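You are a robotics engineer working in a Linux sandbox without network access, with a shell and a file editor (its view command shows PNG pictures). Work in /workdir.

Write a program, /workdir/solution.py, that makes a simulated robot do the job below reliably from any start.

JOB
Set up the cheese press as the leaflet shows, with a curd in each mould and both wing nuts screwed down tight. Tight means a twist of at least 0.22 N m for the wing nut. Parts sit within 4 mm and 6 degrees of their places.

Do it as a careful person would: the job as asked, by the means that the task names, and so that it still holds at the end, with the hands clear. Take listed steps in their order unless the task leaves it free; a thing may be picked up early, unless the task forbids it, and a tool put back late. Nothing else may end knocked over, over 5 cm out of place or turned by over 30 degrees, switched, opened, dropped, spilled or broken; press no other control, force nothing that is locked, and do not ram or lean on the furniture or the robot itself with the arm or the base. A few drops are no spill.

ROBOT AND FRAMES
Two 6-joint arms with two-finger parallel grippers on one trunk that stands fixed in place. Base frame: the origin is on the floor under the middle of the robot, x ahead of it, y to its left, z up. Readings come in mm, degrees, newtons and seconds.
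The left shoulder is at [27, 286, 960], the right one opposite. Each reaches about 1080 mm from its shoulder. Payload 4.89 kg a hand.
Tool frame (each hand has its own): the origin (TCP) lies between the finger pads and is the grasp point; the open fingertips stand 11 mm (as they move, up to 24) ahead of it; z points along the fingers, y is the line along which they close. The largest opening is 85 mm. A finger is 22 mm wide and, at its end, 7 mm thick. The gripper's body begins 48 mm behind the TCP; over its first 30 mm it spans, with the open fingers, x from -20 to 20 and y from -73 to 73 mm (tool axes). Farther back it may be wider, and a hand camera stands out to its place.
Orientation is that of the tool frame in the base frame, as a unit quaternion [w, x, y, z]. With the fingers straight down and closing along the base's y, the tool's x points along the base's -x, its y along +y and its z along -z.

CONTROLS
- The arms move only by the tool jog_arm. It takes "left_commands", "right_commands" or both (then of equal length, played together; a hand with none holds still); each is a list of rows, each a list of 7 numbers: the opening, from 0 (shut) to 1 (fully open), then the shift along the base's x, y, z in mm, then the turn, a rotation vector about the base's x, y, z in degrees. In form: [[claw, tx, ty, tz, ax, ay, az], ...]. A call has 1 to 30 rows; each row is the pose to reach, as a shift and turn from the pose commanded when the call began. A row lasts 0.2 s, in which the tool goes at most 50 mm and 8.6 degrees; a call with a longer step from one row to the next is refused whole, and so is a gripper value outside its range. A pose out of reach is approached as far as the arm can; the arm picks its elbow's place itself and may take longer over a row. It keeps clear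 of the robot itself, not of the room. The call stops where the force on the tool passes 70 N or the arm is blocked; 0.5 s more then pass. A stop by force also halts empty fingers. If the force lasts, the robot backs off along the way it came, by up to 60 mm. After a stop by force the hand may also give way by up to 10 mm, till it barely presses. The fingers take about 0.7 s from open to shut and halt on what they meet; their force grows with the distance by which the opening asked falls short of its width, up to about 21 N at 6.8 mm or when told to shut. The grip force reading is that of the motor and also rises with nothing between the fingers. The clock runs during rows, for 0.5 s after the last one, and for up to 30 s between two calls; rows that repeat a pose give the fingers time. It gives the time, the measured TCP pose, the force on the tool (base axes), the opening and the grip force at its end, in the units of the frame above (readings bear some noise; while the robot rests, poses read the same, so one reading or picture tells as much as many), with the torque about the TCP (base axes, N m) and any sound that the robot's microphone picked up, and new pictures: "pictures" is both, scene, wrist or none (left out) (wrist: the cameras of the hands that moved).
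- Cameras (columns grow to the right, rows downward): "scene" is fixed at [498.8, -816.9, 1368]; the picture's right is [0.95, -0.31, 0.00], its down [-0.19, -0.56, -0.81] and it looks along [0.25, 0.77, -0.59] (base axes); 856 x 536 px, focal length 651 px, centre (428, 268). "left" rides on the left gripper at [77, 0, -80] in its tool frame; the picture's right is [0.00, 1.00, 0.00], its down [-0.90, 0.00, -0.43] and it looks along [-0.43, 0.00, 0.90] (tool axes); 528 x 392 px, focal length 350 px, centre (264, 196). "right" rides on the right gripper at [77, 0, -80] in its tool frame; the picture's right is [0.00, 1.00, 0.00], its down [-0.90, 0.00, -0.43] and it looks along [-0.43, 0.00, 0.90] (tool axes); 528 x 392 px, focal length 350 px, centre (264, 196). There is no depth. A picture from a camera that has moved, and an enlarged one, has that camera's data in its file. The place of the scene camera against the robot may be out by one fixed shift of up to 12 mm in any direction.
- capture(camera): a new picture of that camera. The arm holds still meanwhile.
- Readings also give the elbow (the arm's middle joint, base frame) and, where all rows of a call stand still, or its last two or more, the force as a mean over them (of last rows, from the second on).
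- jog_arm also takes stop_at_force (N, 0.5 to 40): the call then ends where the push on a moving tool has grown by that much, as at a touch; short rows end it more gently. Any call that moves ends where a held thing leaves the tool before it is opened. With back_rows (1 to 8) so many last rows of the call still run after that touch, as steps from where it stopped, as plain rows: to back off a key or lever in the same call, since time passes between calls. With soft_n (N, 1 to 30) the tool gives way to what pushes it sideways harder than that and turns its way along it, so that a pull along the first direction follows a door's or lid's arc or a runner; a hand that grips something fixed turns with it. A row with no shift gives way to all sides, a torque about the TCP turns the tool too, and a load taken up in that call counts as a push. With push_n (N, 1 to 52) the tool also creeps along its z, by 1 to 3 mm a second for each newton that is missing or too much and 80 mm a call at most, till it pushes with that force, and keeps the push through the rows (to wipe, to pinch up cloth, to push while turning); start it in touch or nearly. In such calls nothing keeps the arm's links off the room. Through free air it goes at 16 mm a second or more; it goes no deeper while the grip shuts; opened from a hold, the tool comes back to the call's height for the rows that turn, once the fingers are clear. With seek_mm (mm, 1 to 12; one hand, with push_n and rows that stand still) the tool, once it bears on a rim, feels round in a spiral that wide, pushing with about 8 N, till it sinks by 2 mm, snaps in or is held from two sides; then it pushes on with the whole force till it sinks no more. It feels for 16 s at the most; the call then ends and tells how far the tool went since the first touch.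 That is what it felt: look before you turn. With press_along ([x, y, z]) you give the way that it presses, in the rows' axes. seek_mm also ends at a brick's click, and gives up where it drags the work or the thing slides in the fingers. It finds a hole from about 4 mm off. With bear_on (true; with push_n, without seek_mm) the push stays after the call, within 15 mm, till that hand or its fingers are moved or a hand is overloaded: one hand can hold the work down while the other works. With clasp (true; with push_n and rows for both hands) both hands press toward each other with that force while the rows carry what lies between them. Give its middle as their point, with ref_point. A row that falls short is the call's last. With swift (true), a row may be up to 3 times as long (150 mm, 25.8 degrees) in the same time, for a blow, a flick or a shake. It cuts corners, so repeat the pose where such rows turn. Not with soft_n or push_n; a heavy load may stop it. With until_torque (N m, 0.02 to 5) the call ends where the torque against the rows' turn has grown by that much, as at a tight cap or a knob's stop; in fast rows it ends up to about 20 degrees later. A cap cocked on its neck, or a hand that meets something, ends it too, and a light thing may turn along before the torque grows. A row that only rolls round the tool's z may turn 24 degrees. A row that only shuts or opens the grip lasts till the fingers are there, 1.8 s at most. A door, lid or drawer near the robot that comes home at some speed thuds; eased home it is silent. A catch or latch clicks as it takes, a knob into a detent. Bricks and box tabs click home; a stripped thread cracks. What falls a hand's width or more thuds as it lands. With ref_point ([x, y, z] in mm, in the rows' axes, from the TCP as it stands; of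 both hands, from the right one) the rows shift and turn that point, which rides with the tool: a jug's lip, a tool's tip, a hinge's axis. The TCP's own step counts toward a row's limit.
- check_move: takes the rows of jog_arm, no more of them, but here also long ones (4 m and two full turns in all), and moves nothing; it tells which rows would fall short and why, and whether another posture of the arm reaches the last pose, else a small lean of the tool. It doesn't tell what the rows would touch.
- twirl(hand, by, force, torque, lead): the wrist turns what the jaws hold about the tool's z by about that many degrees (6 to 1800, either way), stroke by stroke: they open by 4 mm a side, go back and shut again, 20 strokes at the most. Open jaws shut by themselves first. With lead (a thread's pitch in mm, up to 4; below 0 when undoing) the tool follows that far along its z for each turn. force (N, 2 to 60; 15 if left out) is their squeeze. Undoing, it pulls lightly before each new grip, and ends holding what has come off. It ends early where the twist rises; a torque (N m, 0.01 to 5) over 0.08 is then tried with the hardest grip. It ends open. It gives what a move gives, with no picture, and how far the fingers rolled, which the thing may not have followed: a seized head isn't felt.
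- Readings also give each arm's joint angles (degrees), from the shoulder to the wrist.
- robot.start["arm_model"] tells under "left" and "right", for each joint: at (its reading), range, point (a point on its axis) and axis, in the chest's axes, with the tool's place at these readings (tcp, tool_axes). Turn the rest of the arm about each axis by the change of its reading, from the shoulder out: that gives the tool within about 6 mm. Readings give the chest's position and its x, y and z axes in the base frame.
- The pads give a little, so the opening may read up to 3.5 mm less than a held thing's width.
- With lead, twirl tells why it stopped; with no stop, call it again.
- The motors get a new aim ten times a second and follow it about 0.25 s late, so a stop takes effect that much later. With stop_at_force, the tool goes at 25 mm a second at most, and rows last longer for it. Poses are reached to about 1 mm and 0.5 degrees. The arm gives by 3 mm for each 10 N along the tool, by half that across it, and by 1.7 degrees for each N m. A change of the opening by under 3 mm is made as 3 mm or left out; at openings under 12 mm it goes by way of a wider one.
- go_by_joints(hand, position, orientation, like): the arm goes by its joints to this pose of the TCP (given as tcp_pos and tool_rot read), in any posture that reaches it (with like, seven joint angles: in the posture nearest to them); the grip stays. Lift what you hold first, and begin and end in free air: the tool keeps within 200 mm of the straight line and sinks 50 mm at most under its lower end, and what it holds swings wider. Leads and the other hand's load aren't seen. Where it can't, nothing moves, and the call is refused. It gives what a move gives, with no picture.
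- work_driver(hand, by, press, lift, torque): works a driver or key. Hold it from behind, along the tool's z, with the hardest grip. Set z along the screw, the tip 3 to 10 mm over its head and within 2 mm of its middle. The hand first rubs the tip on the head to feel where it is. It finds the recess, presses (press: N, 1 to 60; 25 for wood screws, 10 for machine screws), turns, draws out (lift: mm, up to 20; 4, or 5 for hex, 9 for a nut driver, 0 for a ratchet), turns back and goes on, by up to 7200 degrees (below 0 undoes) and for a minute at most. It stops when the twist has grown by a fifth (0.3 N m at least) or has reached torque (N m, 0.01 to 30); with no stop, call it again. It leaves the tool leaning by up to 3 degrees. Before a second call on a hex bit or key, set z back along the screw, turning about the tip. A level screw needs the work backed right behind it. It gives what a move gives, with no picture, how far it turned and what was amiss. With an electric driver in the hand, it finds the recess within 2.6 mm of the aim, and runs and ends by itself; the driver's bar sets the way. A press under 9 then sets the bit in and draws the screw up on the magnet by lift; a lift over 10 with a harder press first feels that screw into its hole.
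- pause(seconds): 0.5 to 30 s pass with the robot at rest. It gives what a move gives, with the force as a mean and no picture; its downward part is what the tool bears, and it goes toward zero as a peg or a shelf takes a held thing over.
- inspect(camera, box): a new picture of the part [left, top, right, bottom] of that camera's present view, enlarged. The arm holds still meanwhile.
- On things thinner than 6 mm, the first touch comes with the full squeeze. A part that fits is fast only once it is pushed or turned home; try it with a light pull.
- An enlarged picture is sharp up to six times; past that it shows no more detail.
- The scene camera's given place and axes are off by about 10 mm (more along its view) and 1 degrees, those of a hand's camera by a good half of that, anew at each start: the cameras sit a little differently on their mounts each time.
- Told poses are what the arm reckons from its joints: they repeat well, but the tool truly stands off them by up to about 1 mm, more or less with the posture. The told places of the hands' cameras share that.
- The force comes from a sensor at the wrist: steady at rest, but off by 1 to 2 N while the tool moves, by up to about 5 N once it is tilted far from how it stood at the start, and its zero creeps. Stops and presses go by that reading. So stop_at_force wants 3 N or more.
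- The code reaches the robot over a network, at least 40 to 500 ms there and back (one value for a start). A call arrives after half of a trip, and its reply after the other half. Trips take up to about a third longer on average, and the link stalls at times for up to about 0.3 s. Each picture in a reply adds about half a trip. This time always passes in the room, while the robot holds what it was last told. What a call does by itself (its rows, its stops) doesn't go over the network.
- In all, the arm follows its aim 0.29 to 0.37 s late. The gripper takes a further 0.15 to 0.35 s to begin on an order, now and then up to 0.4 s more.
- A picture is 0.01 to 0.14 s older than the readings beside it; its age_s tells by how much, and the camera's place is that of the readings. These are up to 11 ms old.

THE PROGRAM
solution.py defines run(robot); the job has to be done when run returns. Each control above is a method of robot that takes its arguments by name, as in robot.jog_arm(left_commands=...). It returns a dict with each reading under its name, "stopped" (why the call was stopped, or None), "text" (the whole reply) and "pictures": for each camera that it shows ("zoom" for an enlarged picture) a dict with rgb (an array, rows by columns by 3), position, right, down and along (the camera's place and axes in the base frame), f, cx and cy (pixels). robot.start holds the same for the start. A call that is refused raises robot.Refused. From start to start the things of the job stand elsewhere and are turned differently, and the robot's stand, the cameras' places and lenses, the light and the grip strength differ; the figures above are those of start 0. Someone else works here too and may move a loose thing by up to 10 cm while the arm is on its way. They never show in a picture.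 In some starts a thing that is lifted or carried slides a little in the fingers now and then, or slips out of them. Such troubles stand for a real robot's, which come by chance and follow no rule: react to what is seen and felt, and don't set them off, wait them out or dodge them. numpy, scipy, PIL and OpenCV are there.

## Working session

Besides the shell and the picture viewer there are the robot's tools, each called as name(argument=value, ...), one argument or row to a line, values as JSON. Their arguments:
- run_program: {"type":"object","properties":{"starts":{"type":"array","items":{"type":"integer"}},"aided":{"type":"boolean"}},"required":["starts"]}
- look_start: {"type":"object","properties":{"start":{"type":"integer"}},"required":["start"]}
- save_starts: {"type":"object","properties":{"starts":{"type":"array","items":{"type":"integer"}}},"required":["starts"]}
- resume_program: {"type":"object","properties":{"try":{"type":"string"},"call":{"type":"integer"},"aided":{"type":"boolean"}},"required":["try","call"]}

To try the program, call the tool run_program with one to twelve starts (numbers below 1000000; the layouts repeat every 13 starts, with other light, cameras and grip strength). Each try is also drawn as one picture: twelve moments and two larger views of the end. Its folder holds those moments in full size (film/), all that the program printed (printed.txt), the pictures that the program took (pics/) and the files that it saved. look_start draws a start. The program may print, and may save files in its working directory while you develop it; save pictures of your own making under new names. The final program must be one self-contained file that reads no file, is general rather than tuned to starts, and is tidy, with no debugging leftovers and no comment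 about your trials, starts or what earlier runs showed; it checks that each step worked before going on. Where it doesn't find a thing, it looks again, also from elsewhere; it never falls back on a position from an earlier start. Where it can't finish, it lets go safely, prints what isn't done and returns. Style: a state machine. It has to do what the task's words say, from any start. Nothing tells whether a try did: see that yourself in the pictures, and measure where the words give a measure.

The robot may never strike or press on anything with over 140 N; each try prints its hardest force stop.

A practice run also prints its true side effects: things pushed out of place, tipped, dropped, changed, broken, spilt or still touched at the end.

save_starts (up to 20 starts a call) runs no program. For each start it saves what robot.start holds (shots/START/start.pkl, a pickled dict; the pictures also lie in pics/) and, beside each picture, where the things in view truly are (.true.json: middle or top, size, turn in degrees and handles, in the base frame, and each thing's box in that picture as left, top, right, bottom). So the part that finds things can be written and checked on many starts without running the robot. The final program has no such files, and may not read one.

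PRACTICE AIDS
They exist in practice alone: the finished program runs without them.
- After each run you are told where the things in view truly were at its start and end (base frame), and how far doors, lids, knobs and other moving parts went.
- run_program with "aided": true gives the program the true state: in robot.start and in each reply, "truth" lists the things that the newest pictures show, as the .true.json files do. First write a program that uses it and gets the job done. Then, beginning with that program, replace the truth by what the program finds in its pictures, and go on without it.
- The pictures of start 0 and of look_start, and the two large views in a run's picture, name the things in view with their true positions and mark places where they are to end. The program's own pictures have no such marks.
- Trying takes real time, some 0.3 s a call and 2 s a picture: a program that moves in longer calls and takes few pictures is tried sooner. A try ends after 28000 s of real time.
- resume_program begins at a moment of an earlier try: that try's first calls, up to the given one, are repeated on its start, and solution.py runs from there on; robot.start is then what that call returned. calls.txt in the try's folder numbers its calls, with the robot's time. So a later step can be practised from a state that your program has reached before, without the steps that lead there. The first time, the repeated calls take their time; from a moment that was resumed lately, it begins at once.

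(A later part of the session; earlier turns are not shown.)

```bash
cd /workdir; cat dev/f_plan.py; cat dev/c_kind.py
```

```text
# ---------------------------------------------------------------- planning

LINK_RADIUS = 68.0
BACK_OFF = 45.0
ROUTE_MARGIN = 20.0
TALLEST_PART = 75.0


class Trouble(Exception):
    """A step did not work out."""


def lean_of(tools):
    return 180 - tilt(tools)


def backed(tools, by):
    return shifted(tools, -by * tools[..., :3, 2])


def clearance(arm, tools, balls, solids):
    """For each tool pose, the least gap between the solids and the balls and links that ride with it, up to 40."""
    centres = np.concatenate([apply(tools, balls[:, :3]), arm.kinematics.solve(tools)[2]], axis=1)
    radii = np.r_[balls[:, 3], np.full(centres.shape[1] - len(balls), LINK_RADIUS)]
    out = np.full(len(tools), 40.0)
    for solid in solids:
        near = solid.distance(tools[:, :3, 3])[:, None] - np.linalg.norm(centres[:1] - tools[0, :3, 3], axis=2) - radii
        some = near.min(0) < 40
        if some.any():
            out = np.minimum(out, np.min(solid.distance(centres[:, some]) - radii[some], axis=1))
    return out


def rate(arm, tools, others, balls, solids):
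    """What it costs to have the hand at each of the tools, inf where it can't be there or at the poses in others."""
    spare = np.min([arm.kinematics.spare(t) for t in [tools] + others], axis=0)
    gap = np.where(spare > 4, 40.0, -1.0)
    for poses in [tools] + others:
        left = gap > 0
        if left.any():
            gap[left] = np.minimum(gap[left], clearance(arm, poses[left], balls, solids))
    return np.where(gap > 0, np.maximum(30 - spare, 0) / 15 + np.maximum(6 - gap, 0) / 6, np.inf)


class Grasp:
    """One way to take a thing: the tool pose, the thing's pose in the tool frame, and the fingers' openings."""

    def __init__(self, arm, tool, held, width, opening, cost, family):
        self.arm, self.tool, self.held, self.as_taken = arm, tool, held, held
        self.width, self.opening, self.cost, self.family = width, opening, cost, family
        self.at_ground, self.release = family[0] == "wing tips", None

    @property
    def holds(self):
        return self.arm.width > max(self.width - 6, 3)

    @property
    def balls(self):
        return hand_balls(self.opening, self.width)


def pinch_options(thing, pinch):
    """Tool poses for a pinch, also a little askew, with the held poses, costs and family of each, and the width."""
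    spin, option, askew = grid(range(len(thing.kind.spins)), range(len(pinch.tools)), (0, -6, 6, -12, 12)).T
    option = option.astype(int)
    local = thing.kind.spins[spin.astype(int)] @ pinch.tools[option]
    point = pose(position=apply(inverse(pinch.tools[option]), pinch.point))
    tools = thing.place @ local @ point @ pose(turn(askew[:, None] * X)) @ inverse(point)
    costs = pinch.costs[option] + np.abs(askew) / 3 + np.abs(tools[:, 2, 1]) * 3
    return tools, inverse(local), costs, option, pinch.width


def wing_tip_options(scene, nut):
    """The same for the wing tips of a fallen nut: the jaws shut level, just over the ground. Unless it rests on
    both its wings, the nut tends to jump out."""
    upper_face = 1.6 * np.sign(nut.place[2, 1])
    tips = apply(nut.place, [(x, upper_face, z) for x in (-WING_SPAN / 2, WING_SPAN / 2) for z in (16, 18)])
    width = np.linalg.norm((tips[2] - tips[0])[:2]) + 0.5
    side, lean, aside = grid((-90, 90), np.arange(-50, 51, 5), np.arange(-9, 10, 1.5)).T
    tools = hand_pose(apply(nut.place, (0, 0, 18)), heading(nut.place[:3, 0]) + side)
    tools = tools @ pose(turn(lean[:, None] * Y)) @ pose(position=aside[:, None] * X - pad_tip(width) * Z)
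    balls = hand_balls(width)
    lowest = np.min(apply(tools, balls[:, :3])[..., 2] - balls[:, 3], axis=1)
    tools = shifted(tools, (scene.ground(tips).max() + 0.2 - lowest)[:, None] * Z)
    on_pad = apply(inverse(tools), tips)
    margin = np.minimum(pad_tip(width) - on_pad[..., 2], 10.5 - np.abs(on_pad[..., 0])).min(1)
    costs = np.where(margin > 0.8, 2 * np.maximum(4 - margin, 0) + np.abs(aside) / 10, np.inf)
    costs += 30 * (tilt(nut.place) < 108 or abs(nut.place[2, 0]) > 0.2)
    return tools, inverse(tools) @ nut.place, costs, lean + 4 * side, width


def grasps(scene, arm, thing):
    """The cheapest feasible grasp of each family; grasps of one family hold the thing alike."""
    batches = {number: pinch_options(thing, pinch) for number, pinch in enumerate(thing.kind.pinches)}
    if thing.kind is NUT and tilt(thing.place) > 45:
        batches["wing tips"] = wing_tip_options(scene, thing)
    others, own, best = scene.obstacles([thing]), thing.solids(), {}
    for name, (tools, helds, costs, families, width) in batches.items():
        likely = (lean_of(tools) < 66) & (np.abs(tools[:, 2, 1]) < 0.55) & np.isfinite(costs)
        tools, helds, costs, families = tools[likely], helds[likely], costs[likely], families[likely]
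        for room, extra in ((7.0, 0.0), (3.5, 1.5)) if likely.any() else ():
            opening = width + 2 * room
            balls, way_in = hand_balls(opening, width), [backed(tools, d) for d in (15, 30, BACK_OFF)]
            ways = way_in + [shifted(tools, 40 * Z), shifted(way_in[2], 50 * Z)]
            total = costs + extra + lean_of(tools) / 25 + rate(arm, tools, ways, balls, others)
            for k in np.argsort(total)[:np.isfinite(total).sum()]:
                family = name, families[k]
                if family not in best or total[k] < best[family].cost:
                    if clearance(arm, tools[k:k + 1], balls, own)[0] > 0:
                        best[family] = Grasp(arm, tools[k], helds[k], width, opening, total[k], family)
    return list(best.values())


def best_placing(scene, grasp, thing, goals, costs=0.0, rise=25.0, most_lean=66.0, floor=-np.inf, most_drop=8.0):
    """The cheapest of the goals for a held thing, as cost and tool pose. The fingertips stay above floor, even if
    the thing has to drop a little."""
    tools = goals @ inverse(grasp.held)
    lowest = apply(tools, grasp.balls[:, :3])[..., 2].min(1)
    drop = np.maximum(floor - lowest, 0)
    likely = (lean_of(tools) < most_lean) & (drop < most_drop)
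    if not likely.any():
        return np.inf, None
    tools, costs = shifted(tools, np.outer(drop, Z))[likely], (costs + 5 * drop / most_drop)[likely]
    ways = [shifted(tools, h * Z) for h in (rise / 2, rise + 5)] + [backed(tools, d) for d in (20, BACK_OFF)]
    total = costs + lean_of(tools) / 20 + rate(grasp.arm, tools, ways, grasp.balls, scene.obstacles([thing]))
    return total.min(), tools[np.argmin(total)]


def free_spots(scene, arms, thing, reserved):
    """A few places on the board with room round them, with their costs."""
    kind = thing.kind
    xs, ys = (np.arange(-half, half + 1, 15.0) for half in BOARD_HALF - min(kind.radius, 40) - 12)
    spots = apply(scene.board.place, grid(xs, ys, [BOARD_THICKNESS]))
    room = np.min([solid.distance(spots + h * Z) for h in (5, 25)
                   for solid in scene.solids([thing]) + scene.board.solids() + reserved], axis=0) - kind.radius
    reach = np.min([arm.kinematics.spare(arm.facing(spots + 100 * Z)) for arm in arms], axis=0)
    costs = np.maximum(70 - room, 0) / 15 + np.linalg.norm(spots - thing.middle, axis=1) / 150 + np.maximum(60 - reach, 0) / 20
    costs[(room < 12) | (reach < 0)] = np.inf
    chosen = []
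    while len(chosen) < 6 and np.isfinite(costs.min()):
        chosen.append((spots[np.argmin(costs)], costs.min()))
        costs[np.linalg.norm(spots - chosen[-1][0], axis=1) < 40] = np.inf
    return chosen


def ways_to_set_down(kind, grasp):
    """The turns in which a held thing may be let go, with their costs. Upright or nearly so is best. A nut that
    can't be stood up is tipped onto both its wings, which makes them easy to grip."""
    closing = unit(grasp.held[1, :3] * (1, 1, 0))
    steepest = 32 if kind is NUT else 24 if kind.lying else 8
    ways = [(turn(pitch * closing), abs(pitch) / 8) for pitch in range(-steepest, steepest + 1, 8)]
    if kind is NUT:
        ways += [(turn(k * pitch * X) @ turn(roll * Z), 20 + 8 * (roll != 0) + abs(roll) / 20) for k in (-1, 1)
                 for pitch, roll in ((110, 0), (90, -22), (90, 22), (90, -50), (90, 50))]
    elif kind.lying:
        ways += [(turn(pitch * closing), 12.0) for pitch in (-90, 90)]
    return ways


def best_setting_down(scene, grasp, thing, spots):
    """Where and how to put a held thing on the board, as cost and tool pose."""
    kind, goals, costs = thing.kind, [], []
    for rotation, way_cost in ways_to_set_down(kind, grasp):
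        if lean_of(pose(rotation) @ inverse(grasp.held)) > 66:
            continue
        rotations = turn(np.arange(0.0, 360, 20)[:, None] * Z) @ rotation
        lift = -np.min(kind.hull @ rotation[2])
        for spot, spot_cost in spots:
            goals.append(pose(rotations, spot + lift * Z - (rotations @ kind.middle) * (1, 1, 0)))
            costs.append(spot_cost + way_cost + 2 * rotations[:, :, 2] @ unit(spot - grasp.arm.kinematics.root))
    if not goals:
        return np.inf, None
    floor = scene.table + BOARD_THICKNESS + 0.9 if kind is NUT else -np.inf
    return best_placing(scene, grasp, thing, np.concatenate(goals), np.concatenate(costs), floor=floor)


def room_for_turning(arm, points):
    """Solids that take in an arm whose upright hand turns right round at each of the points."""
    at = lambda point, solid: solid.moved(pose(position=point))
    hands = [at(point, rod(*size)) for point in points for size in ((70, -40, 300), (130, 30, 150))]
    return hands + [at(point, rod(90, -90, 90)) for point in arm.kinematics.solve(arm.facing(points))[2].reshape(-1, 3)]


def pressing_pose(scene, arm, keep_out):
    """A tool pose with the shut fingers just over a spot of the base that they can bear on, or None."""
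    base, balls = scene.all(BASE)[0], hand_balls(0)
    x, y, yaw, way, lean = grid((-95, -50, 0, 50, 95), (-52, 52), np.arange(0, 360, 45), np.arange(0, 360, 30), (25, 40, 55)).T
    spots = apply(base.place, np.c_[x, y, np.full(len(x), BASE_TOP)])
    tools = backed(hand_pose(spots, yaw, lean[:, None] * bearing(way)), pad_tip(0))
    tools = shifted(tools, (spots[:, 2] + 6 - np.min(apply(tools, balls[:, :3])[..., 2] - balls[:, 3], axis=1))[:, None] * Z)
    ways = [backed(tools, BACK_OFF), shifted(backed(tools, BACK_OFF), 50 * Z)]
    costs = rate(arm, tools, ways, balls, scene.obstacles()) + lean / 50 + np.abs(x) / 100
    costs[~within(scene.board.place, BOARD_HALF - 5, spots)] = np.inf
    left = np.isfinite(costs)
    if left.any():
        gaps = clearance(arm, tools[left], balls, keep_out)
        costs[left] += np.where(gaps > 0, (40 - gaps) / 20, np.inf)
    return tools[np.argmin(costs)] if np.isfinite(costs.min()) else None


def route(scene, arm, goal, balls, leave_out=(), step=35.0):
    """Tool poses that lead to goal: up, across no higher than what lies on the way demands, and down."""
    line = np.concatenate([arm.tool[None], arm.kinematics.between(arm.tool, goal, 15)])
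    lifts = np.arange(0.0, max(scene.table + 400 - line[:, 2, 3].min(), 60), 15)
    ladder = shifted(np.repeat(line[:, None], len(lifts), 1), lifts[:, None] * Z).reshape(-1, 4, 4)
    for _ in range(3):
        short = np.maximum(3 + arm.kinematics.overreach(ladder), 0)
        ladder = shifted(ladder, -short[:, None] * unit((ladder[:, :3, 3] - arm.kinematics.root) * (1, 1, 0)))
    gaps = clearance(arm, ladder, balls, scene.obstacles(leave_out)).reshape(len(line), -1)
    ladder = ladder.reshape(len(line), -1, 4, 4)
    under_way = np.minimum(apart(line, line[0]), apart(line, goal)) > 60
    lowest = np.min(apply(ladder[under_way], balls[:, :3])[..., 2] - balls[:, 3], axis=-1)
    gaps[under_way] = np.minimum(gaps[under_way], lowest - scene.table - TALLEST_PART + ROUTE_MARGIN)
    tight = gaps < np.minimum(ROUTE_MARGIN, gaps[:, -1:] - 0.1)
    if gaps[:, -1].min() < 8:
        raise Trouble("no way to get the hand there")
    needed = np.where(tight.any(1), len(lifts) - np.argmax(tight[:, ::-1], axis=1), 0)
    heights = ndimage.maximum_filter1d(np.where(needed > 0, line[:, 2, 3] + lifts[needed], 0), 5, mode="nearest")
    heights = np.minimum(np.maximum.accumulate(heights), np.maximum.accumulate(heights[::-1])[::-1])
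    for k in np.r_[1:len(line), len(line) - 2:-1:-1]:
        heights[k] = max(heights[k], heights[max(k - 1, 0):k + 2].max() - 20)
    rungs = np.clip(np.ceil((heights - line[:, 2, 3] - 0.01) / 15), 0, len(lifts) - 1).astype(int)
    legs = [np.concatenate([line[:1], ladder[0, :rungs[0] + 1]]), ladder[np.arange(len(line)), rungs],
            np.concatenate([ladder[-1, rungs[-1]::-1], goal[None]])]
    rows = [thinned(arm, leg, step) for leg in legs if len(leg) > 2 or np.ptp(leg, axis=0).max() > 1e-6]
    return np.concatenate([np.concatenate([leg, leg[-1:]]) for leg in rows])[:-1]


def thinned(arm, poses, step):
    """The same way in rows that the arm accepts: short steps are merged where it runs straight, long ones split."""
    rows, last, angle = [], poses[0], min(step / 3, 8.0)
    for k in range(1, len(poses)):
        ahead = poses[min(k + 1, len(poses) - 1)]
        legs = poses[k, :3, 3] - last[:3, 3], ahead[:3, 3] - poses[k, :3, 3]
        swing = np.linalg.norm(turn_vector(ahead[:3, :3] @ last[:3, :3].T))
        bends = np.linalg.norm(legs[0]) + np.linalg.norm(legs[1]) > np.linalg.norm(sum(legs)) + 2
        if k == len(poses) - 1 or np.linalg.norm(sum(legs)) > step or swing > angle - 0.5 or bends:
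            rows.append(arm.kinematics.between(last, poses[k], step, angle))
            last = poses[k]
    return np.concatenate(rows)


def viewpoint(scene, arm, target, distance, unlike=()):
    """A tool pose from which the camera sees the target, from another side than the directions in unlike."""
    yaw, lean, extra = grid(np.arange(0, 360, 20), (0, 10, 20, 30), (0, 50, 100)).T
    outward = unit((target - arm.kinematics.root) * (1, 1, 0))
    tools = hand_pose((0, 0, 0), yaw, lean[:, None] * np.cross(outward, Z))
    sight = tools[:, :3, :3] @ MOUNT[:3, 2]
    tools = shifted(tools, target - apply(tools, MOUNT[:3, 3]) - (distance + extra[:, None]) * sight)
    balls = hand_balls(85) + (0, 0, 0, 15)
    swing = np.abs(arm.kinematics.solve(tools)[1] - arm.kinematics.solve(arm.tool)[1])
    costs = rate(arm, tools, [], balls, scene.obstacles()) + lean / 30 + extra / 50 + swing / 120
    for other in unlike:
        costs += np.maximum(45 - np.degrees(np.arccos(np.clip(sight @ other, -1, 1))), 0) / 6
    for k in np.argsort(costs)[:min(np.isfinite(costs).sum(), 30)]:
        front = target - 45 * sight[k]
        costs[k] += 4 * hidden(front[None], apply(tools[k], MOUNT[:3, 3]), scene.solids(), 5.0)[0]
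    return costs.min(), tools[np.argmin(costs)]


def base_sites(scene, post_arm, pocket_arm):
    """Poses for the base, its present one first, and for each the cost: inf where the arms can't work on it."""
    x, y, yaw = grid(np.arange(-160, 161, 10), np.arange(-120, 61, 10), np.arange(-60, 61, 15)).T
    places = scene.board.place @ pose(turn(yaw[:, None] * Z), np.c_[x, y, np.full(len(x), BOARD_THICKNESS)])
    base = scene.all(BASE)[0]
    places = np.concatenate([base.place[None], places])
    reach = lambda arm, x, z: np.min([arm.kinematics.spare(arm.facing(apply(places, (k * x, 0, z)))) for k in (-1, 1)], axis=0)
    posts, pockets = reach(post_arm, POST_X, POST_TOP + 50), reach(pocket_arm, POCKET_X, 150)
    corners = apply(inverse(scene.board.place) @ places, grid(BASE_HALF[0] * np.array([-1, 1]), BASE_HALF[1] * np.array([-1, 1]), [0]))
    overhang = np.maximum(np.abs(corners[..., :2]) - BOARD_HALF, 0).max((1, 2))
    costs = np.maximum(40 - posts, 0) / 10 + np.maximum(25 - pockets, 0) / 15 + overhang / 10 + apart(places, base.place) / 150
    return places, np.where((posts > 8) & (pockets > -25) & (overhang < 35), costs, np.inf)


def gaps_to_base(places, points):
    """For each pose of the base, the least level gap between its slab and the points."""
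    beyond = np.abs(apply(inverse(places), points)[..., :2]) - BASE_HALF
    return np.linalg.norm(np.maximum(beyond, 0), axis=2).min(1)


class Pinch:
    """A place where a thing can be gripped: the point between the pads, the width there, how far the fingertips may
    pass that point, the leans about the closing line, and the ways of that line as turns from the thing's y."""

    def __init__(self, point, width, depths, leans=(0,), turns=(0,), axis=Z, cost=0.0):
        self.point, self.width = np.array(point, float), width
        options = grid(depths, leans, turns)
        rotations = turn(options[:, 2:] * axis) @ turn(options[:, 1:2] * Y) @ DOWN
        self.tools = pose(rotations, self.point - (pad_tip(width) - options[:, :1]) * rotations[:, :, 2])
        self.costs = cost + (max(depths) - options[:, 0]) / 3


def both_ways(low, high):
    leans = np.arange(low, high + 1, 10.0)
    return np.unique(np.r_[leans, -leans])


class Kind:
    """What is known of one sort of thing: its looks, the ways it comes to rest, and where it can be gripped."""

    def __init__(self, name, shape, colour, count=1, pinches=(), yaw_step=None, lying=(), tips=(), blur=2.5,
                 reversible=False):
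        self.name, self.shape, self.colour, self.count, self.pinches = name, shape, colour, count, pinches
        self.yaw_step, self.lying, self.tips, self.blur, self.reversible = yaw_step, lying, tips, blur, reversible
        self.round = yaw_step is None
        self.spins = pose(turn(np.arange(0.0, 360, 15 if self.round else 180)[:, None] * Z))
        self.surface = np.vstack([solid.surface(max(5.0, solid.half.max() / 12)) for solid in shape.solids])
        convex = ConvexHull(self.surface)
        self.hull, self.faces = self.surface[convex.vertices], np.unique(convex.equations.round(4), axis=0)
        self.height = shape.points[:, 2].max()
        self.middle = np.array([0, 0, self.height / 2])
        self.radius = np.linalg.norm(shape.points[:, :2], axis=1).max()
        self.bar = name.endswith("bar")

    def turned(self, a, b):
        """The angle between two poses, as far as it shows."""
        vector = shortest_turn(a[:3, 2], b[:3, 2]) if self.round else turn_vector(b[:3, :3] @ a[:3, :3].T)
        return np.linalg.norm(vector)

    def rests(self, outward):
        """The turns in which it may be found; at the board's edge it may also be tipped outward."""
        yaws = np.zeros(1) if self.round else np.arange(0.0, 180, self.yaw_step)
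        upright = turn(yaws[:, None] * Z)
        out = [upright] + [turn(tip * np.cross(Z, side)) @ upright for tip in self.tips for side in outward]
        headings = turn(np.arange(0.0, 180 if self.reversible else 360, 15)[:, None] * Z)
        out += [headings @ turn(lean * X) @ turn(roll * Z) for lean, roll in self.lying]
        return np.concatenate(out)

    def balls(self, place):
        """Small balls that cover it at a place."""
        points = self.surface[np.unique(np.round(self.surface / max(8.0, self.radius / 9)), axis=0, return_index=True)[1]]
        return np.c_[apply(place, points), np.full(len(points), 2.0)]


PADS = pad_shape()
BOARD = Kind("board", board_shape(), "blue", yaw_step=2)
LEAFLET = Kind("leaflet", leaflet_shape(), "white", yaw_step=2, blur=5)
POST = Kind("post", post_shape(), "steel")
BASE = Kind("base", base_shape(), "wood", 1, [Pinch((POST_X, 0, 178), 8, [21], turns=(90, 270))], yaw_step=6, blur=5)
PAN = Kind("pan", pan_shape(), "white", 1,
           [Pinch((0, 0, 9.5), 9.6, (4.5, 3, 1.5, 0, -2, -4.5), both_ways(0, 50), [90]), Pinch((0, 0, 9), 59, (6, 3), cost=3)],
           yaw_step=7.5, tips=(10, 20), blur=3)
MOULD = Kind("mould", mould_shape(), "white", 2,
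             [Pinch((0, 0, 46), 51, [10], both_ways(0, 30)), Pinch((0, 0, 32), 51, [9], both_ways(40, 140))],
             lying=[(90, 0)], tips=[20], reversible=True)
CURD = Kind("curd", curd_shape(), "cream", 2,
            [Pinch((0, 0, 41), 42, [7], both_ways(0, 20)), Pinch((0, 0, 26), 42, [8], both_ways(30, 140))],
            lying=[(90, 0)], tips=[20], reversible=True)
FOLLOWER = Kind("follower", follower_shape(), "wood", 2,
                [Pinch((0, 0, 29), 22, (9, 6), both_ways(0, 90)), Pinch((0, 0, 6.5), 43, (5, 3), both_ways(50, 180), cost=2)],
                tips=(18, 30), blur=2)
WOODEN_BAR = Kind("wooden bar", bar_shape(36, 14), "wood", 1, [Pinch((-24, 0, 7), 36, (7, 4))], yaw_step=5, blur=4)
SPRING = Kind("spring", spring_shape(), "steel", 2,
              [Pinch((0, 0, 20), 19.4, (9, 5), both_ways(0, 30)), Pinch((0, 0, 16), 19.4, (6, 4, 2.5), both_ways(40, 140))],
              lying=[(90, 0)], blur=2, reversible=True)
RED_BAR = Kind("red bar", bar_shape(26, 12), "red", 1, [Pinch((-24, 0, 6), 26, (7, 4))], yaw_step=5, blur=4)
NUT = Kind("wing nut", nut_shape(), "brass", 2,
           [Pinch((0, 0, 18), WING_SPAN, (10, 6), both_ways(0, 50), [90]),
            Pinch((0, 0, 7), 18.6, (4.5, 2), both_ways(0, 50), cost=2)]
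           + [Pinch((11 * k, 0, 12), 24, depths, k * leans, (90, -90), X, cost) for k in (-1, 1) for depths, leans, cost
              in (((5.5, 4), both_ways(0, 50), 2), ((2.5, 1, -0.5), np.r_[10:31:10], 4), ((9, 7), np.r_[60:81:10], 3))],
           yaw_step=15, lying=[(90, 0), (90, -22), (90, 22), (120, 0)], blur=2)
PARTS = (RED_BAR, WOODEN_BAR, PAN, MOULD, CURD, NUT, SPRING, FOLLOWER)


class Thing:
    """One thing of the job and where it was last seen."""

    def __init__(self, kind, place, score=1.0, support=1.0):
        self.kind, self.place, self.score, self.support = kind, place, score, support

    @property
    def middle(self):
        return apply(self.place, self.kind.middle)

    def solids(self):
        return [solid.moved(self.place) for solid in self.kind.shape.solids]

    def covers(self, points):
        """Whether points lie over or under a thing that takes up that part of the table."""
        if self.kind is BASE:
            return np.zeros(len(points), bool)
        outline = ConvexHull(apply(self.place, self.kind.hull)[:, :2]).equations
        return np.all(points[:, :2] @ outline[:, :2].T + outline[:, 2] < 2, axis=1)

    def encloses(self, points):
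        """Whether points lie in the thing's body; that of the base is its slab."""
        if self.kind is BASE:
            return self.solids()[0].distance(points) < 0
        return np.all(apply(inverse(self.place), points) @ self.kind.faces[:, :3].T + self.kind.faces[:, 3] < 0, axis=1)
```

```bash
cd /workdir; cat dev/e_scene.py; cat dev/x_dbg.py; cat dev/build.sh dev/st.py
```

```text
# ---------------------------------------------------------------- finding things

LEAST_SCORE = 0.42
NO_SHIFT = np.zeros((1, 3))
CLOSE_REACHES = (3.0, 2.0, 1.3, 0.8, 0.6)


def colour_vote(views, colour, points):
    """The share of the pictures that show the colour at each point, and how many show the point at all."""
    votes, seen = np.zeros((2, len(points)))
    for view in views:
        pixels = np.resize(view.project(points)[0], (len(points) // 500 + 1, 500, 2))
        free = sample(view.free(), pixels).ravel()[:len(points)]
        votes += free * sample(view.tint(colour), pixels).ravel()[:len(points)]
        seen += free
    return votes / np.maximum(seen, 1), seen


def rough_board(views, height):
    """The pose of the largest blue patch on a level at that height, its x along its length, or None."""
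    xs, ys = np.arange(350.0, 1300, 4), np.arange(-750.0, 750, 4)
    blue = colour_vote(views, "blue", grid(xs, ys, [height]))[0].reshape(len(xs), len(ys)) > 0.5
    labels, count = ndimage.label(ndimage.binary_closing(ndimage.binary_opening(blue), iterations=12))
    if not count:
        return None
    rows, columns = np.nonzero(labels == 1 + np.argmax(np.bincount(labels.ravel())[1:]))
    middle, size, angle = cv2.minAreaRect(np.float32(np.c_[xs[rows], ys[columns]]))
    if max(size) < BOARD_HALF[0]:
        return None
    return flat_pose(*middle, height - BOARD_THICKNESS, wrap(angle + 90 * (size[1] > size[0]) + 90, 180) - 90)


def best_match(shape, places, shifts, views, blur):
    """Of all shifts of all places, the pose at which the shape's edges match the pictures best."""
    scores = []
    for place in places:
        edges, seen = sum(view.edge_match(shape, place, shifts, blur) for view in views)
        scores.append(edges / (seen + 0.1))
    row, column = np.unravel_index(np.argmax(scores), np.shape(scores))
    return shifted(places[row], shifts[column])


def fit_in_hand(kind, view, held, width):
    """The fit of a thing between the fingers, and whether it has slid. The farther, the clearer that has to show,
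    above all in a spring, whose coils look alike."""
    tool = view.tool
    forward = unit(np.cross(tool[:3, 1], -Z))
    axes = np.array([forward, tool[:3, 1], np.cross(forward, tool[:3, 1])]).T
    expected, pinch = tool @ held, apply(tool, (0, 0, pad_tip(width) - 7))
    places = [turned_about(expected, pitch * tool[:3, 1], pinch) for pitch in np.arange(-24, 25, 8)]
    guess = best_match(kind.shape, places, grid(np.arange(-9, 10, 1.5), [0], np.arange(-6, 19, 1.5)) @ axes.T, [view], 1.2)
    loose = 5 if kind is NUT else 1.2
    still = fit(kind.shape, expected, [view], (0.4, 0.7, 1.5, loose, 2 * loose, loose), CLOSE_REACHES[1:], (), axes)
    slid = fit(kind.shape, guess, [view], (2, 0.7, 4, loose, 6, loose), CLOSE_REACHES[1:], (), axes)
    way = np.linalg.norm(apply(slid.place, kind.middle) - apply(expected, kind.middle)) + kind.turned(expected, slid.place) / 2
    has_slid = slid.support > still.support + 0.07 + way * (0.02 if kind is SPRING else 0.002)
    return slid if has_slid else still, has_slid


def within(place, half, points):
    """Whether points lie over the rectangle of these half sizes round a level pose."""
    x, y = points[..., 0] - place[0, 3], points[..., 1] - place[1, 3]
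    return (np.abs(x * place[0, 0] + y * place[1, 0]) < half[0]) & (np.abs(x * place[0, 1] + y * place[1, 1]) < half[1])


class Scene:
    """The board, the leaflet and the loose things, as far as they are known. The board's y points away."""

    def __init__(self, board):
        self.board, self.things = Thing(BOARD, board), []

    @property
    def table(self):
        return self.board.place[2, 3]

    def all(self, kind):
        return [thing for thing in self.things if thing.kind is kind]

    def solids(self, leave_out=()):
        return [solid for thing in self.things if thing not in leave_out for solid in thing.solids()]

    def obstacles(self, leave_out=()):
        """All that a hand has to keep clear of."""
        table = block((-2000, 2000), (-2000, 2000), (-500, 0))
        slab = block(BOARD_HALF[0] * np.array([-1, 1]), BOARD_HALF[1] * np.array([-1, 1]), (0, BOARD_THICKNESS))
        return [table.moved(self.board.place), slab.moved(self.board.place)] + self.board.solids() + self.solids(leave_out)

    def ground(self, points, leave_out=None):
        """The height of the table, the board or the base under each point."""
        heights = self.table + BOARD_THICKNESS * within(self.board.place, BOARD_HALF - 1, points)
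        for base in self.all(BASE):
            if base is not leave_out:
                heights = np.where(within(base.place, BASE_HALF, points), base.place[2, 3] + BASE_TOP, heights)
        return heights

    def gap(self, kind, place, shifts=NO_SHIFT, leave_out=None):
        """How far a thing hovers over the ground, for each shift."""
        points = apply(place, kind.surface)
        points = points[points[:, 2] < points[:, 2].min() + BOARD_THICKNESS + 1]
        points = np.vstack([points[::1 + len(points) // 40], points[np.argmin(points[:, 2])]]) + shifts[:, None]
        return np.min(points[..., 2] - self.ground(points, leave_out), axis=1)

    def let_settle(self, thing):
        """Tips a thing into the nearest of the ways in which it rests, and onto the ground if it is near that."""
        place, outline = thing.place, apply(thing.place, thing.kind.hull)
        excess = min((tilt(place) - lean for lean, _ in [(0, 0), *thing.kind.lying]), key=abs)
        place = turned_about(place, excess * unit(np.cross(place[:3, 2], Z)), outline[np.argmin(outline[:, 2])])
        gap = self.gap(thing.kind, place, leave_out=thing)[0]
        thing.place = shifted(place, -gap * Z) if gap < 6 and abs(excess) > 3 else place

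    def set_top_outward(self, thing):
        """Of a lying thing whose ends look alike, the top is the end away from the board that it tipped off."""
        if thing.kind.reversible and tilt(thing.place) > 60:
            across, axis = (apply(inverse(self.board.place), p)[:2] for p in (thing.middle, thing.middle + thing.place[:3, 2]))
            if np.max(np.abs(axis) - BOARD_HALF) < np.max(np.abs(across) - BOARD_HALF):
                thing.place = turned_about(thing.place, 180 * thing.place[:3, 0], thing.middle)

    def tiles(self, kind, views, size, margin):
        """The middles of those squares, up to margin beyond the board, where the pictures show the thing's colour."""
        xs, ys = (np.arange(-half, half, size) for half in BOARD_HALF + margin)
        inner = (np.arange(8) + 0.5) * size / 8
        points = apply(self.board.place, (grid(xs, ys, [0])[:, None] + grid(inner, inner, [0])).reshape(-1, 3))
        points[:, 2] = self.ground(points) + min(kind.middle[2], BASE_TOP)
        votes, seen = colour_vote(views, kind.colour, points)
        tinted = (votes > 0.45) & (seen > 1.5)
        for thing in self.things:
            tinted &= ~thing.covers(points)
        return points.reshape(-1, 64, 3).mean(1)[tinted.reshape(-1, 64).any(1)]

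    def guesses(self, kind, views, middle, size):
        """Scores and poses of the likeliest ways in which the thing may rest in one square."""
        pixels = [view.project(middle)[0] for view in views]
        order = np.argsort([np.linalg.norm((p - v.centre) / v.size) for p, v in zip(pixels, views)])
        views = [views[k] for k in order if sample(views[k].free(), [[pixels[k]]]) > 0.5][:4]
        inner = ((np.arange(12) + 0.5) / 12 - 0.5) * size
        level = grid(inner, inner, [0]) @ self.board.place[:3, :3].T
        on_board = apply(inverse(self.board.place), middle)[:2]
        at_edge = np.abs(np.abs(on_board) - BOARD_HALF) < kind.radius + size / 2
        out = []
        for rotation in kind.rests((np.sign(on_board)[:, None] * self.board.place[:3, :2].T)[at_edge]) if views else ():
            place = pose(rotation, middle - rotation @ kind.middle)
            shifts = level - np.outer(self.gap(kind, place, level) - RAIL_HEIGHT * kind.bar, Z)
            place, shifts = shifted(place, shifts.mean(0)), shifts - shifts.mean(0)
            tint, seen = sum(view.colour_match(kind.shape, kind.colour, place, shifts) for view in views)
            tint /= seen + 2
            likely = tint > 0.4
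            if likely.any():
                edges, seen = sum(view.edge_match(kind.shape, place, shifts[likely], kind.blur) for view in views)
                scores = tint[likely] * edges / np.maximum(seen + 0.3, 1.5)
                out.append((scores.max(), shifted(place, shifts[likely][np.argmax(scores)])))
        return sorted(out, key=lambda guess: -guess[0])[:4]

    def refine(self, kind, guess, views, reaches, slack, leave_out=(), axes=np.eye(3)):
        """The thing fitted from a guess, scored by how much of its outline and its colour the pictures show."""
        middle = apply(guess, kind.middle)
        views = [view for view in views if view.inside(view.project(middle)[0], -view.size[0] / 5)]
        blockers = self.solids(leave_out)
        result = fit(kind.shape, guess, views, slack, reaches, blockers, axes)
        tint, seen = sum((view.colour_match(kind.shape, kind.colour, result.place, NO_SHIFT, blockers)[:, 0]
                          for view in views), np.zeros(2))
        sight = min(1.0, result.count / (0.3 * len(kind.shape.points)))
        support = result.support * min(1.0, result.count / 25)
        return Thing(kind, result.place, result.support * sight * np.sqrt(tint / (seen + 1)), support)

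    def refit(self, thing, views, slack=None, spread=12.0):
        """A known thing fitted anew, from where it was and from the best match up to spread away."""
        kind, steps = thing.kind, np.linspace(-spread, spread, 17)
        if slack is None:
            slack = (6, 6, 0.7, 0.1, 0.1, 8) if tilt(thing.place) < 1 else (6, 6, 2, 5, 5, 8)
        turns = [0] if kind.round else np.arange(-90, 90, 9) if kind is NUT else np.arange(-4, 5) * kind.yaw_step * spread / 50
        places = [thing.place @ pose(turn(angle * Z)) for angle in turns]
        guess = best_match(kind.shape, places, grid(steps, steps, [0]), views, min(kind.blur, spread / 4 + 0.5))
        old, new = (self.refine(kind, place, views, CLOSE_REACHES, slack, [thing]) for place in (thing.place, guess))
        return new if new.score > 1.04 * old.score else old

    def measure(self, thing, views, slack=None, spread=12.0):
        """Corrects the place of a known thing. Returns whether the pictures show it."""
        seen = self.refit(thing, views, slack, spread)
        if seen.score > LEAST_SCORE:
            thing.place = seen.place
        return seen.score > LEAST_SCORE

    def is_free(self, thing):
        """Whether the thing is clear of all others that are known."""
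        inside = apply(thing.place, thing.kind.middle + 0.7 * (thing.kind.hull - thing.kind.middle))
        return all(np.mean(other.encloses(inside)) < 0.15 for other in self.things if other is not thing)

    def search(self, kind, views, wanted, margin):
        """Adds up to so many things of a kind that the pictures show and that are not yet known."""
        size = 20 * kind.blur
        tiles = self.tiles(kind, views, size, margin)
        guesses = sorted((g for tile in tiles for g in self.guesses(kind, views, tile, size)), key=lambda g: -g[0])
        tried, fits = [], []
        for score, place in guesses:
            guess = Thing(kind, place)
            if sum(np.linalg.norm(guess.middle - other) < 15 for other in tried) < 4 and self.is_free(guess):
                tried.append(guess.middle)
                level = tilt(place) < 1
                fits.append(self.refine(kind, place, views, kind.blur * np.array([1.6, 1.2, 0.8, 0.6, 0.4]),
                                        (10, 10, 6, 0.1, 0.1, 15) if level else (10, 10, 4, 6, 6, 15)))
                fits[-1].score *= 1.0 if level else 0.95
                if len(fits) >= 4 + 4 * wanted:
                    break
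        found = []
        for thing in sorted(fits, key=lambda t: -t.score):
            if len(found) < wanted and thing.score > LEAST_SCORE and self.is_free(thing):
                found.append(thing)
                self.things.append(thing)
        return found

    def settle(self, views):
        """Finds the base, and with it the cameras' mounts, the table's height, the board and the leaflet."""
        found = self.search(BASE, views, 1, 0)
        if not found:
            return False
        adjust(views, found, (5, 4, 3, 2, 1.5, 1))
        place = shifted(self.board.place, (found[0].place[2, 3] - BOARD_THICKNESS - self.table) * Z)
        self.board.place = fit(BOARD.shape, place, views, (20, 20, 0.01, 0.01, 0.01, 5), (12, 8, 5, 3, 2), self.solids()).place
        behind = self.board.place @ pose(position=(0, BOARD_HALF[1] + 140, 0))
        shifts = grid(np.arange(-250, 251, 8), np.arange(-60, 150, 6), [0]) @ behind[:3, :3].T
        edges, seen = sum(view.edge_match(LEAFLET.shape, behind, shifts, LEAFLET.blur) for view in views)
        tint, skin = sum(view.colour_match(LEAFLET.shape, LEAFLET.colour, behind, shifts) for view in views)
        guess = shifted(behind, shifts[np.argmax(edges / (seen + 0.3) * tint / (skin + 2))])
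        self.things.append(self.refine(LEAFLET, guess, views, (10, 8, 6, 4, 2), (20, 20, 0.01, 0.01, 0.01, 5)))
        return True


# ---- development only
import pickle, time, traceback, os
np.set_printoptions(precision=1, suppress=True, linewidth=200)
_log = open('log.txt', 'w'); _print = print; _S = dict(n=0, calls=0, t=0, truth=[], job=None)
def log(*a): _print('[%d %.0fs]' % (_S['calls'], _S['t']), *a, file=_log, flush=True)
def print(*a): log('**', *a)
def _draw(view, shape, place, tag, blockers=()):
    im = view.rgb.copy()
    for u in view.outline(shape, place, blockers)[1]: cv2.circle(im, tuple(np.round(u * 16).astype(int)), 16, (255, 0, 255), -1, cv2.LINE_AA, 4)
    _S['n'] += 1; os.makedirs('ov', exist_ok=True); cv2.putText(im, '%d %s' % (_S['n'], tag), (4, 14), 0, .5, (0, 255, 0))
    cv2.imwrite('ov/%03d.jpg' % _S['n'], im[..., ::-1]); return _S['n']
_KN = {'base': 'press base', 'pan': 'pan', 'mould': 'mould', 'curd': 'curd', 'follower': 'follower', 'wooden bar': 'wooden', 'spring': 'spring', 'red bar': 'red', 'wing nut': 'nut', 'leaflet': 'leaflet'}
def _err(thing):
    T = [t for t in _S['truth'] if _KN.get(thing.kind.name, '?') in t['name']]
    if not T: return ''
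    t = min(T, key=lambda t: np.linalg.norm(t['centre'] - thing.middle)); return 'ERR %s tilt %s' % (thing.middle - t['centre'], t['tilt'])
class _Robot:
    def __init__(s, r): s.r = r; s.start = r.start; s.Refused = r.Refused
    def __getattr__(s, k):
        def f(**kw):
            out = getattr(s.r, k)(**kw); _S['calls'] += 1; _S['t'] = out.get('t', _S['t'])
            if out.get('truth'): _S['truth'] = out['truth']
            _S['ff'] = {h: out.get(h + '_finger_force') for h in ('left', 'right')}
            if _S['calls'] > OPT.get('stop', 1e9): raise KeyError('stop')
            if OPT.get('watch') and k == 'jog_arm':
                T = s.r.capture(camera='scene').get('truth', [])
                h = 'left' if 'left_commands' in kw else 'right'
                log('   watch', out[h + '_tcp_pos'], [(t['name'][-8:], np.array(t['centre']), t.get('turn')) for t in T if OPT['watch'] in t['name']])
                if OPT.get('rows'): log(np.array(kw[h + '_commands']))
            extra = [l[:160] for l in out['text'].split('\n') if ('sound' in l or 'heard' in l or 'microphone' in l)]
            if (out.get('stopped') and 'as much as was asked' not in out['stopped']) or extra:
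                h = 'left' if 'left_commands' in kw else 'right'
                log('   stop:', str(out['stopped'])[:90], out.get(h + '_ft_force'), 'w', out.get(h + '_width'), extra or '')
            return out
        return f
_refit = Scene.refit
def refit(self, thing, views, slack=None, spread=12.0):
    out = _refit(self, thing, views, slack, spread); kind = thing.kind
    n = _draw(views[-1], kind.shape, out.place, '%s %.2f' % (kind.name, out.score), self.solids([thing]))
    log('   fit#%d' % n, kind.name, '%.2f/%.2f' % (out.score, out.support), 'moved', out.middle - thing.middle, '%.1f' % kind.turned(thing.place, out.place), 'tilt %.1f' % tilt(out.place), 'z %.1f' % (out.place[2, 3] - self.table - 12), _err(out))
    return out
Scene.refit = refit
_fih = fit_in_hand
def fit_in_hand(kind, view, held, width):
    best, slid = _fih(kind, view, held, width); a, b = _S['fits'][-2:]
    n = _draw(view, kind.shape, best.place, 'held %.2f' % best.support)
    d = lambda f: '%.2f %s %s' % (f.support, apply(inverse(view.tool) @ f.place, kind.middle) - apply(held, kind.middle), turn_vector((inverse(view.tool) @ f.place)[:3, :3] @ held[:3, :3].T))
    log('   held#%d' % n, kind.name, d(a), 'SLID' if best is b else '|', d(b), _err(Thing(kind, best.place)))
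    return best, slid
_fit = fit
def fit(shape, guess, views, slack=FREE, reaches=(3.0, 2.0, 1.2, 0.8), blockers=(), axes=np.eye(3)):
    out = _fit(shape, guess, views, slack, reaches, blockers, axes); _S['fits'] = _S.get('fits', [])[-1:] + [out]
    if shape is POST.shape: log('   post#%d' % _draw(views[0], shape, out.place, 'post', blockers), '%.2f' % out.support, out.count, out.place[:3, 3] - guess[:3, 3], out.spread[:2])
    return out
_search = Scene.search
def search(self, kind, views, wanted, margin):
    out = _search(self, kind, views, wanted, margin)
    log('   search', kind.name, wanted, [('%.2f' % t.score, t.middle.round().tolist(), round(float(tilt(t.place)))) for t in out])
    return out
Scene.search = search
_roll = Arm.roll
def roll(self, angle, rate, sink=0.0, **o):
    b = self.tool; out = _roll(self, angle, rate, sink, **o)
    if self.asked < 30: log('   roll %.0f did %.1f' % (angle, wrap(heading(b[:3, 0]) - heading(self.tool[:3, 0]) - angle) + angle), 'z %.1f' % self.tool[2, 3], 'T %.2f %.2f %.2f' % tuple(self.torque), self.force, 'w', self.width)
    return out
Arm.roll = roll
_sf = Arm.set_fingers
def set_fingers(self, o):
    _sf(self, o)
    if not (_S['job'] and _S['job'].strokes): log('   fingers %.0f' % o, self.width, 'N', _S['ff'][self.side], 'Tz %.2f' % self.torque[2], self.force)
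Arm.set_fingers = set_fingers
_feel = Arm.feel
def feel(self, goal, force, slow=5.0):
    out = _feel(self, goal, force, slow); log('   feel left', None if out is None else round(out, 1), self.force); return out
Arm.feel = feel
def _state(name):
    f = getattr(Job, name)
    def g(self, *a):
        if self.troubles + self.reviews + len(self.failed) > OPT.get('bad', 5) and name != 'finish': log('GIVE UP'); return self.finish
        if name == 'hold_base' and OPT.get('noscrew'): return self.finish
        if name == 'choose':
            r, S = self.robot, [x.robot for x in self.arms]
            self.robot = None
            for x in self.arms: x.robot = None
            self.views = []
            class P(pickle.Pickler):
                def persistent_id(s, o):
                    if isinstance(o, Kind): return [k for k, v in globals().items() if v is o][0]
                def reducer_override(s, o):
                    if type(o).__name__ in ('Job', 'Arm', 'Scene', 'Thing', 'Seat', 'Camera', 'Kinematics', 'Grasp'): return (dict, ({'__cls': type(o).__name__},), None, None, iter(o.__dict__.items()))
                    return NotImplemented
            os.makedirs('st', exist_ok=True); P(open('st/%d.pkl' % (_S['calls']), 'wb')).dump(self)
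            self.robot = r
            for x in self.arms: x.robot = r
        else: log(name.upper(), self.thing.kind.name if self.thing else '', self.thing.middle if self.thing else '')
        return f(self, *a)
    setattr(Job, name, g)
for _n in ('survey', 'review', 'choose', 'locate', 'take', 'carry', 'stand_up', 'set_aside', 'check_set_down', 'fit_in', 'check_fitted', 'hold_base', 'choose_nut', 'reach_nut', 'recover', 'finish'): _state(_n)
_pp = pressing_pose
def pressing_pose(*a):
    t0 = time.time(); t = _pp(*a); log('   pressing', None if t is None else (t[:3, 3], t[:3, 2], t[:3, 0]), '%.1f s' % (time.time() - t0)); return t
_pg = Job.plan_grasp
def plan_grasp(self):
    g = _pg(self); log('   grasp', g.arm.side, 'lean %.0f cost %.1f' % (lean_of(g.tool), g.cost), g.tool[:3, 3], '%.1f %.1f' % (g.width, g.opening), g.family[0], 'release lean %.0f' % lean_of(g.release), g.release[:3, 3]); return g
Job.plan_grasp = plan_grasp
_carry = Job.carry
def carry(self):
    if OPT.get('hold'):
        for k in range(OPT['hold']):
            self.arm.note(self.robot.pause(seconds=10)); log('   hold', self.arm.width, _S['ff']); self.look_at_held()
    return _carry(self)
Job.carry = carry
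def run(robot):
    t0 = time.time(); r = _Robot(robot)
    try:
        if RESUME:
            class U(pickle.Unpickler):
                def persistent_load(s, k): return globals()[k]
                def find_class(s, m, n): return (lambda *a: None) if n == 'getattr' else super().find_class(m, n)
            done = {}
            def back(o):
                if isinstance(o, (list, tuple)): return type(o)(back(x) for x in o)
                if isinstance(o, dict) and '__cls' in o:
                    if id(o) not in done:
                        done[id(o)] = x = object.__new__(globals()[o['__cls']]); x.__dict__.update({k: back(v) for k, v in o.items() if k != '__cls'})
                    return done[id(o)]
                return o
            job = back(U(open('/workdir/runs/%s/st/%d.pkl' % RESUME, 'rb')).load()); job.robot = r; _S['calls'] = RESUME[1]
            for a in job.arms: a.robot = r
            job.survey = job.choose
            job.failed = getattr(job, 'failed', []); job.strokes = getattr(job, 'strokes', 0); job.holder = None
            for st in job.seats: st.snug = getattr(st, 'snug', False)
            for new, old in zip(seats_in_order(), job.seats if len(job.seats) == 13 else []): old.most_lean, old.free_fall = new.most_lean, new.free_fall
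            if len(job.seats) == 2:
                for old in job.seats: old.most_lean, old.free_fall = 22, 4
        else:
            job = Job(r)
            if OPT.get('only'): job.seats = job.seats[-2:]
        _S['job'] = job
        job.run()
        _print('placed', sum(bool(s.thing) for s in job.seats), 'tight', sum(s.tight for s in job.seats), 'troubles', job.troubles, 'reviews', job.reviews, 'handlings', job.handlings, 'real %.0f' % (time.time() - t0))
    except Exception:
        log(traceback.format_exc()); _print(traceback.format_exc()[-300:])
#!/bin/bash
# build.sh [final | "opt dict" [run call]]
cd /workdir/dev
cat a_geom.py b_shape.py c_kind.py d_view.py e_scene.py f_plan.py g_arm.py h_job.py > ../solution.py
if [ "$1" != final ]; then cat x_dbg.py >> ../solution.py; echo "OPT=dict($1)" >> ../solution.py
 if [ -n "$2" ]; then echo "RESUME=('$2',$3)" >> ../solution.py; else echo "RESUME=None" >> ../solution.py; fi; fi
import sys,time,pickle
exec(''.join(open('/workdir/dev/'+f).read() for f in('a_geom.py','b_shape.py','c_kind.py','d_view.py','e_scene.py','f_plan.py','g_arm.py','h_job.py')))
np.set_printoptions(precision=1, suppress=True, linewidth=200)
def state(run,call):
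    class U(pickle.Unpickler):
        def persistent_load(s, k): return globals()[k]
    done = {}
    def back(o):
        if isinstance(o, (list, tuple)): return type(o)(back(x) for x in o)
        if isinstance(o, dict) and '__cls' in o:
            if id(o) not in done:
                done[id(o)] = x = object.__new__(globals()[o['__cls']]); x.__dict__.update({k: back(v) for k, v in o.items() if k != '__cls'})
            return done[id(o)]
        return o
    return back(U(open('/workdir/runs/%s/st/%d.pkl' % (run,call), 'rb')).load())
def show(j):
    b=j.scene.board.place; print('board',b[:3,3],heading(b[:3,0]))
    for t in j.scene.things: print('  %-11s'%t.kind.name,t.middle,'on board',apply(inverse(b),t.middle),'z axis',(100*t.place[:3,2]).round(),'x',(100*t.place[:3,0]).round(),'P' if t in j.placed() else '')
```

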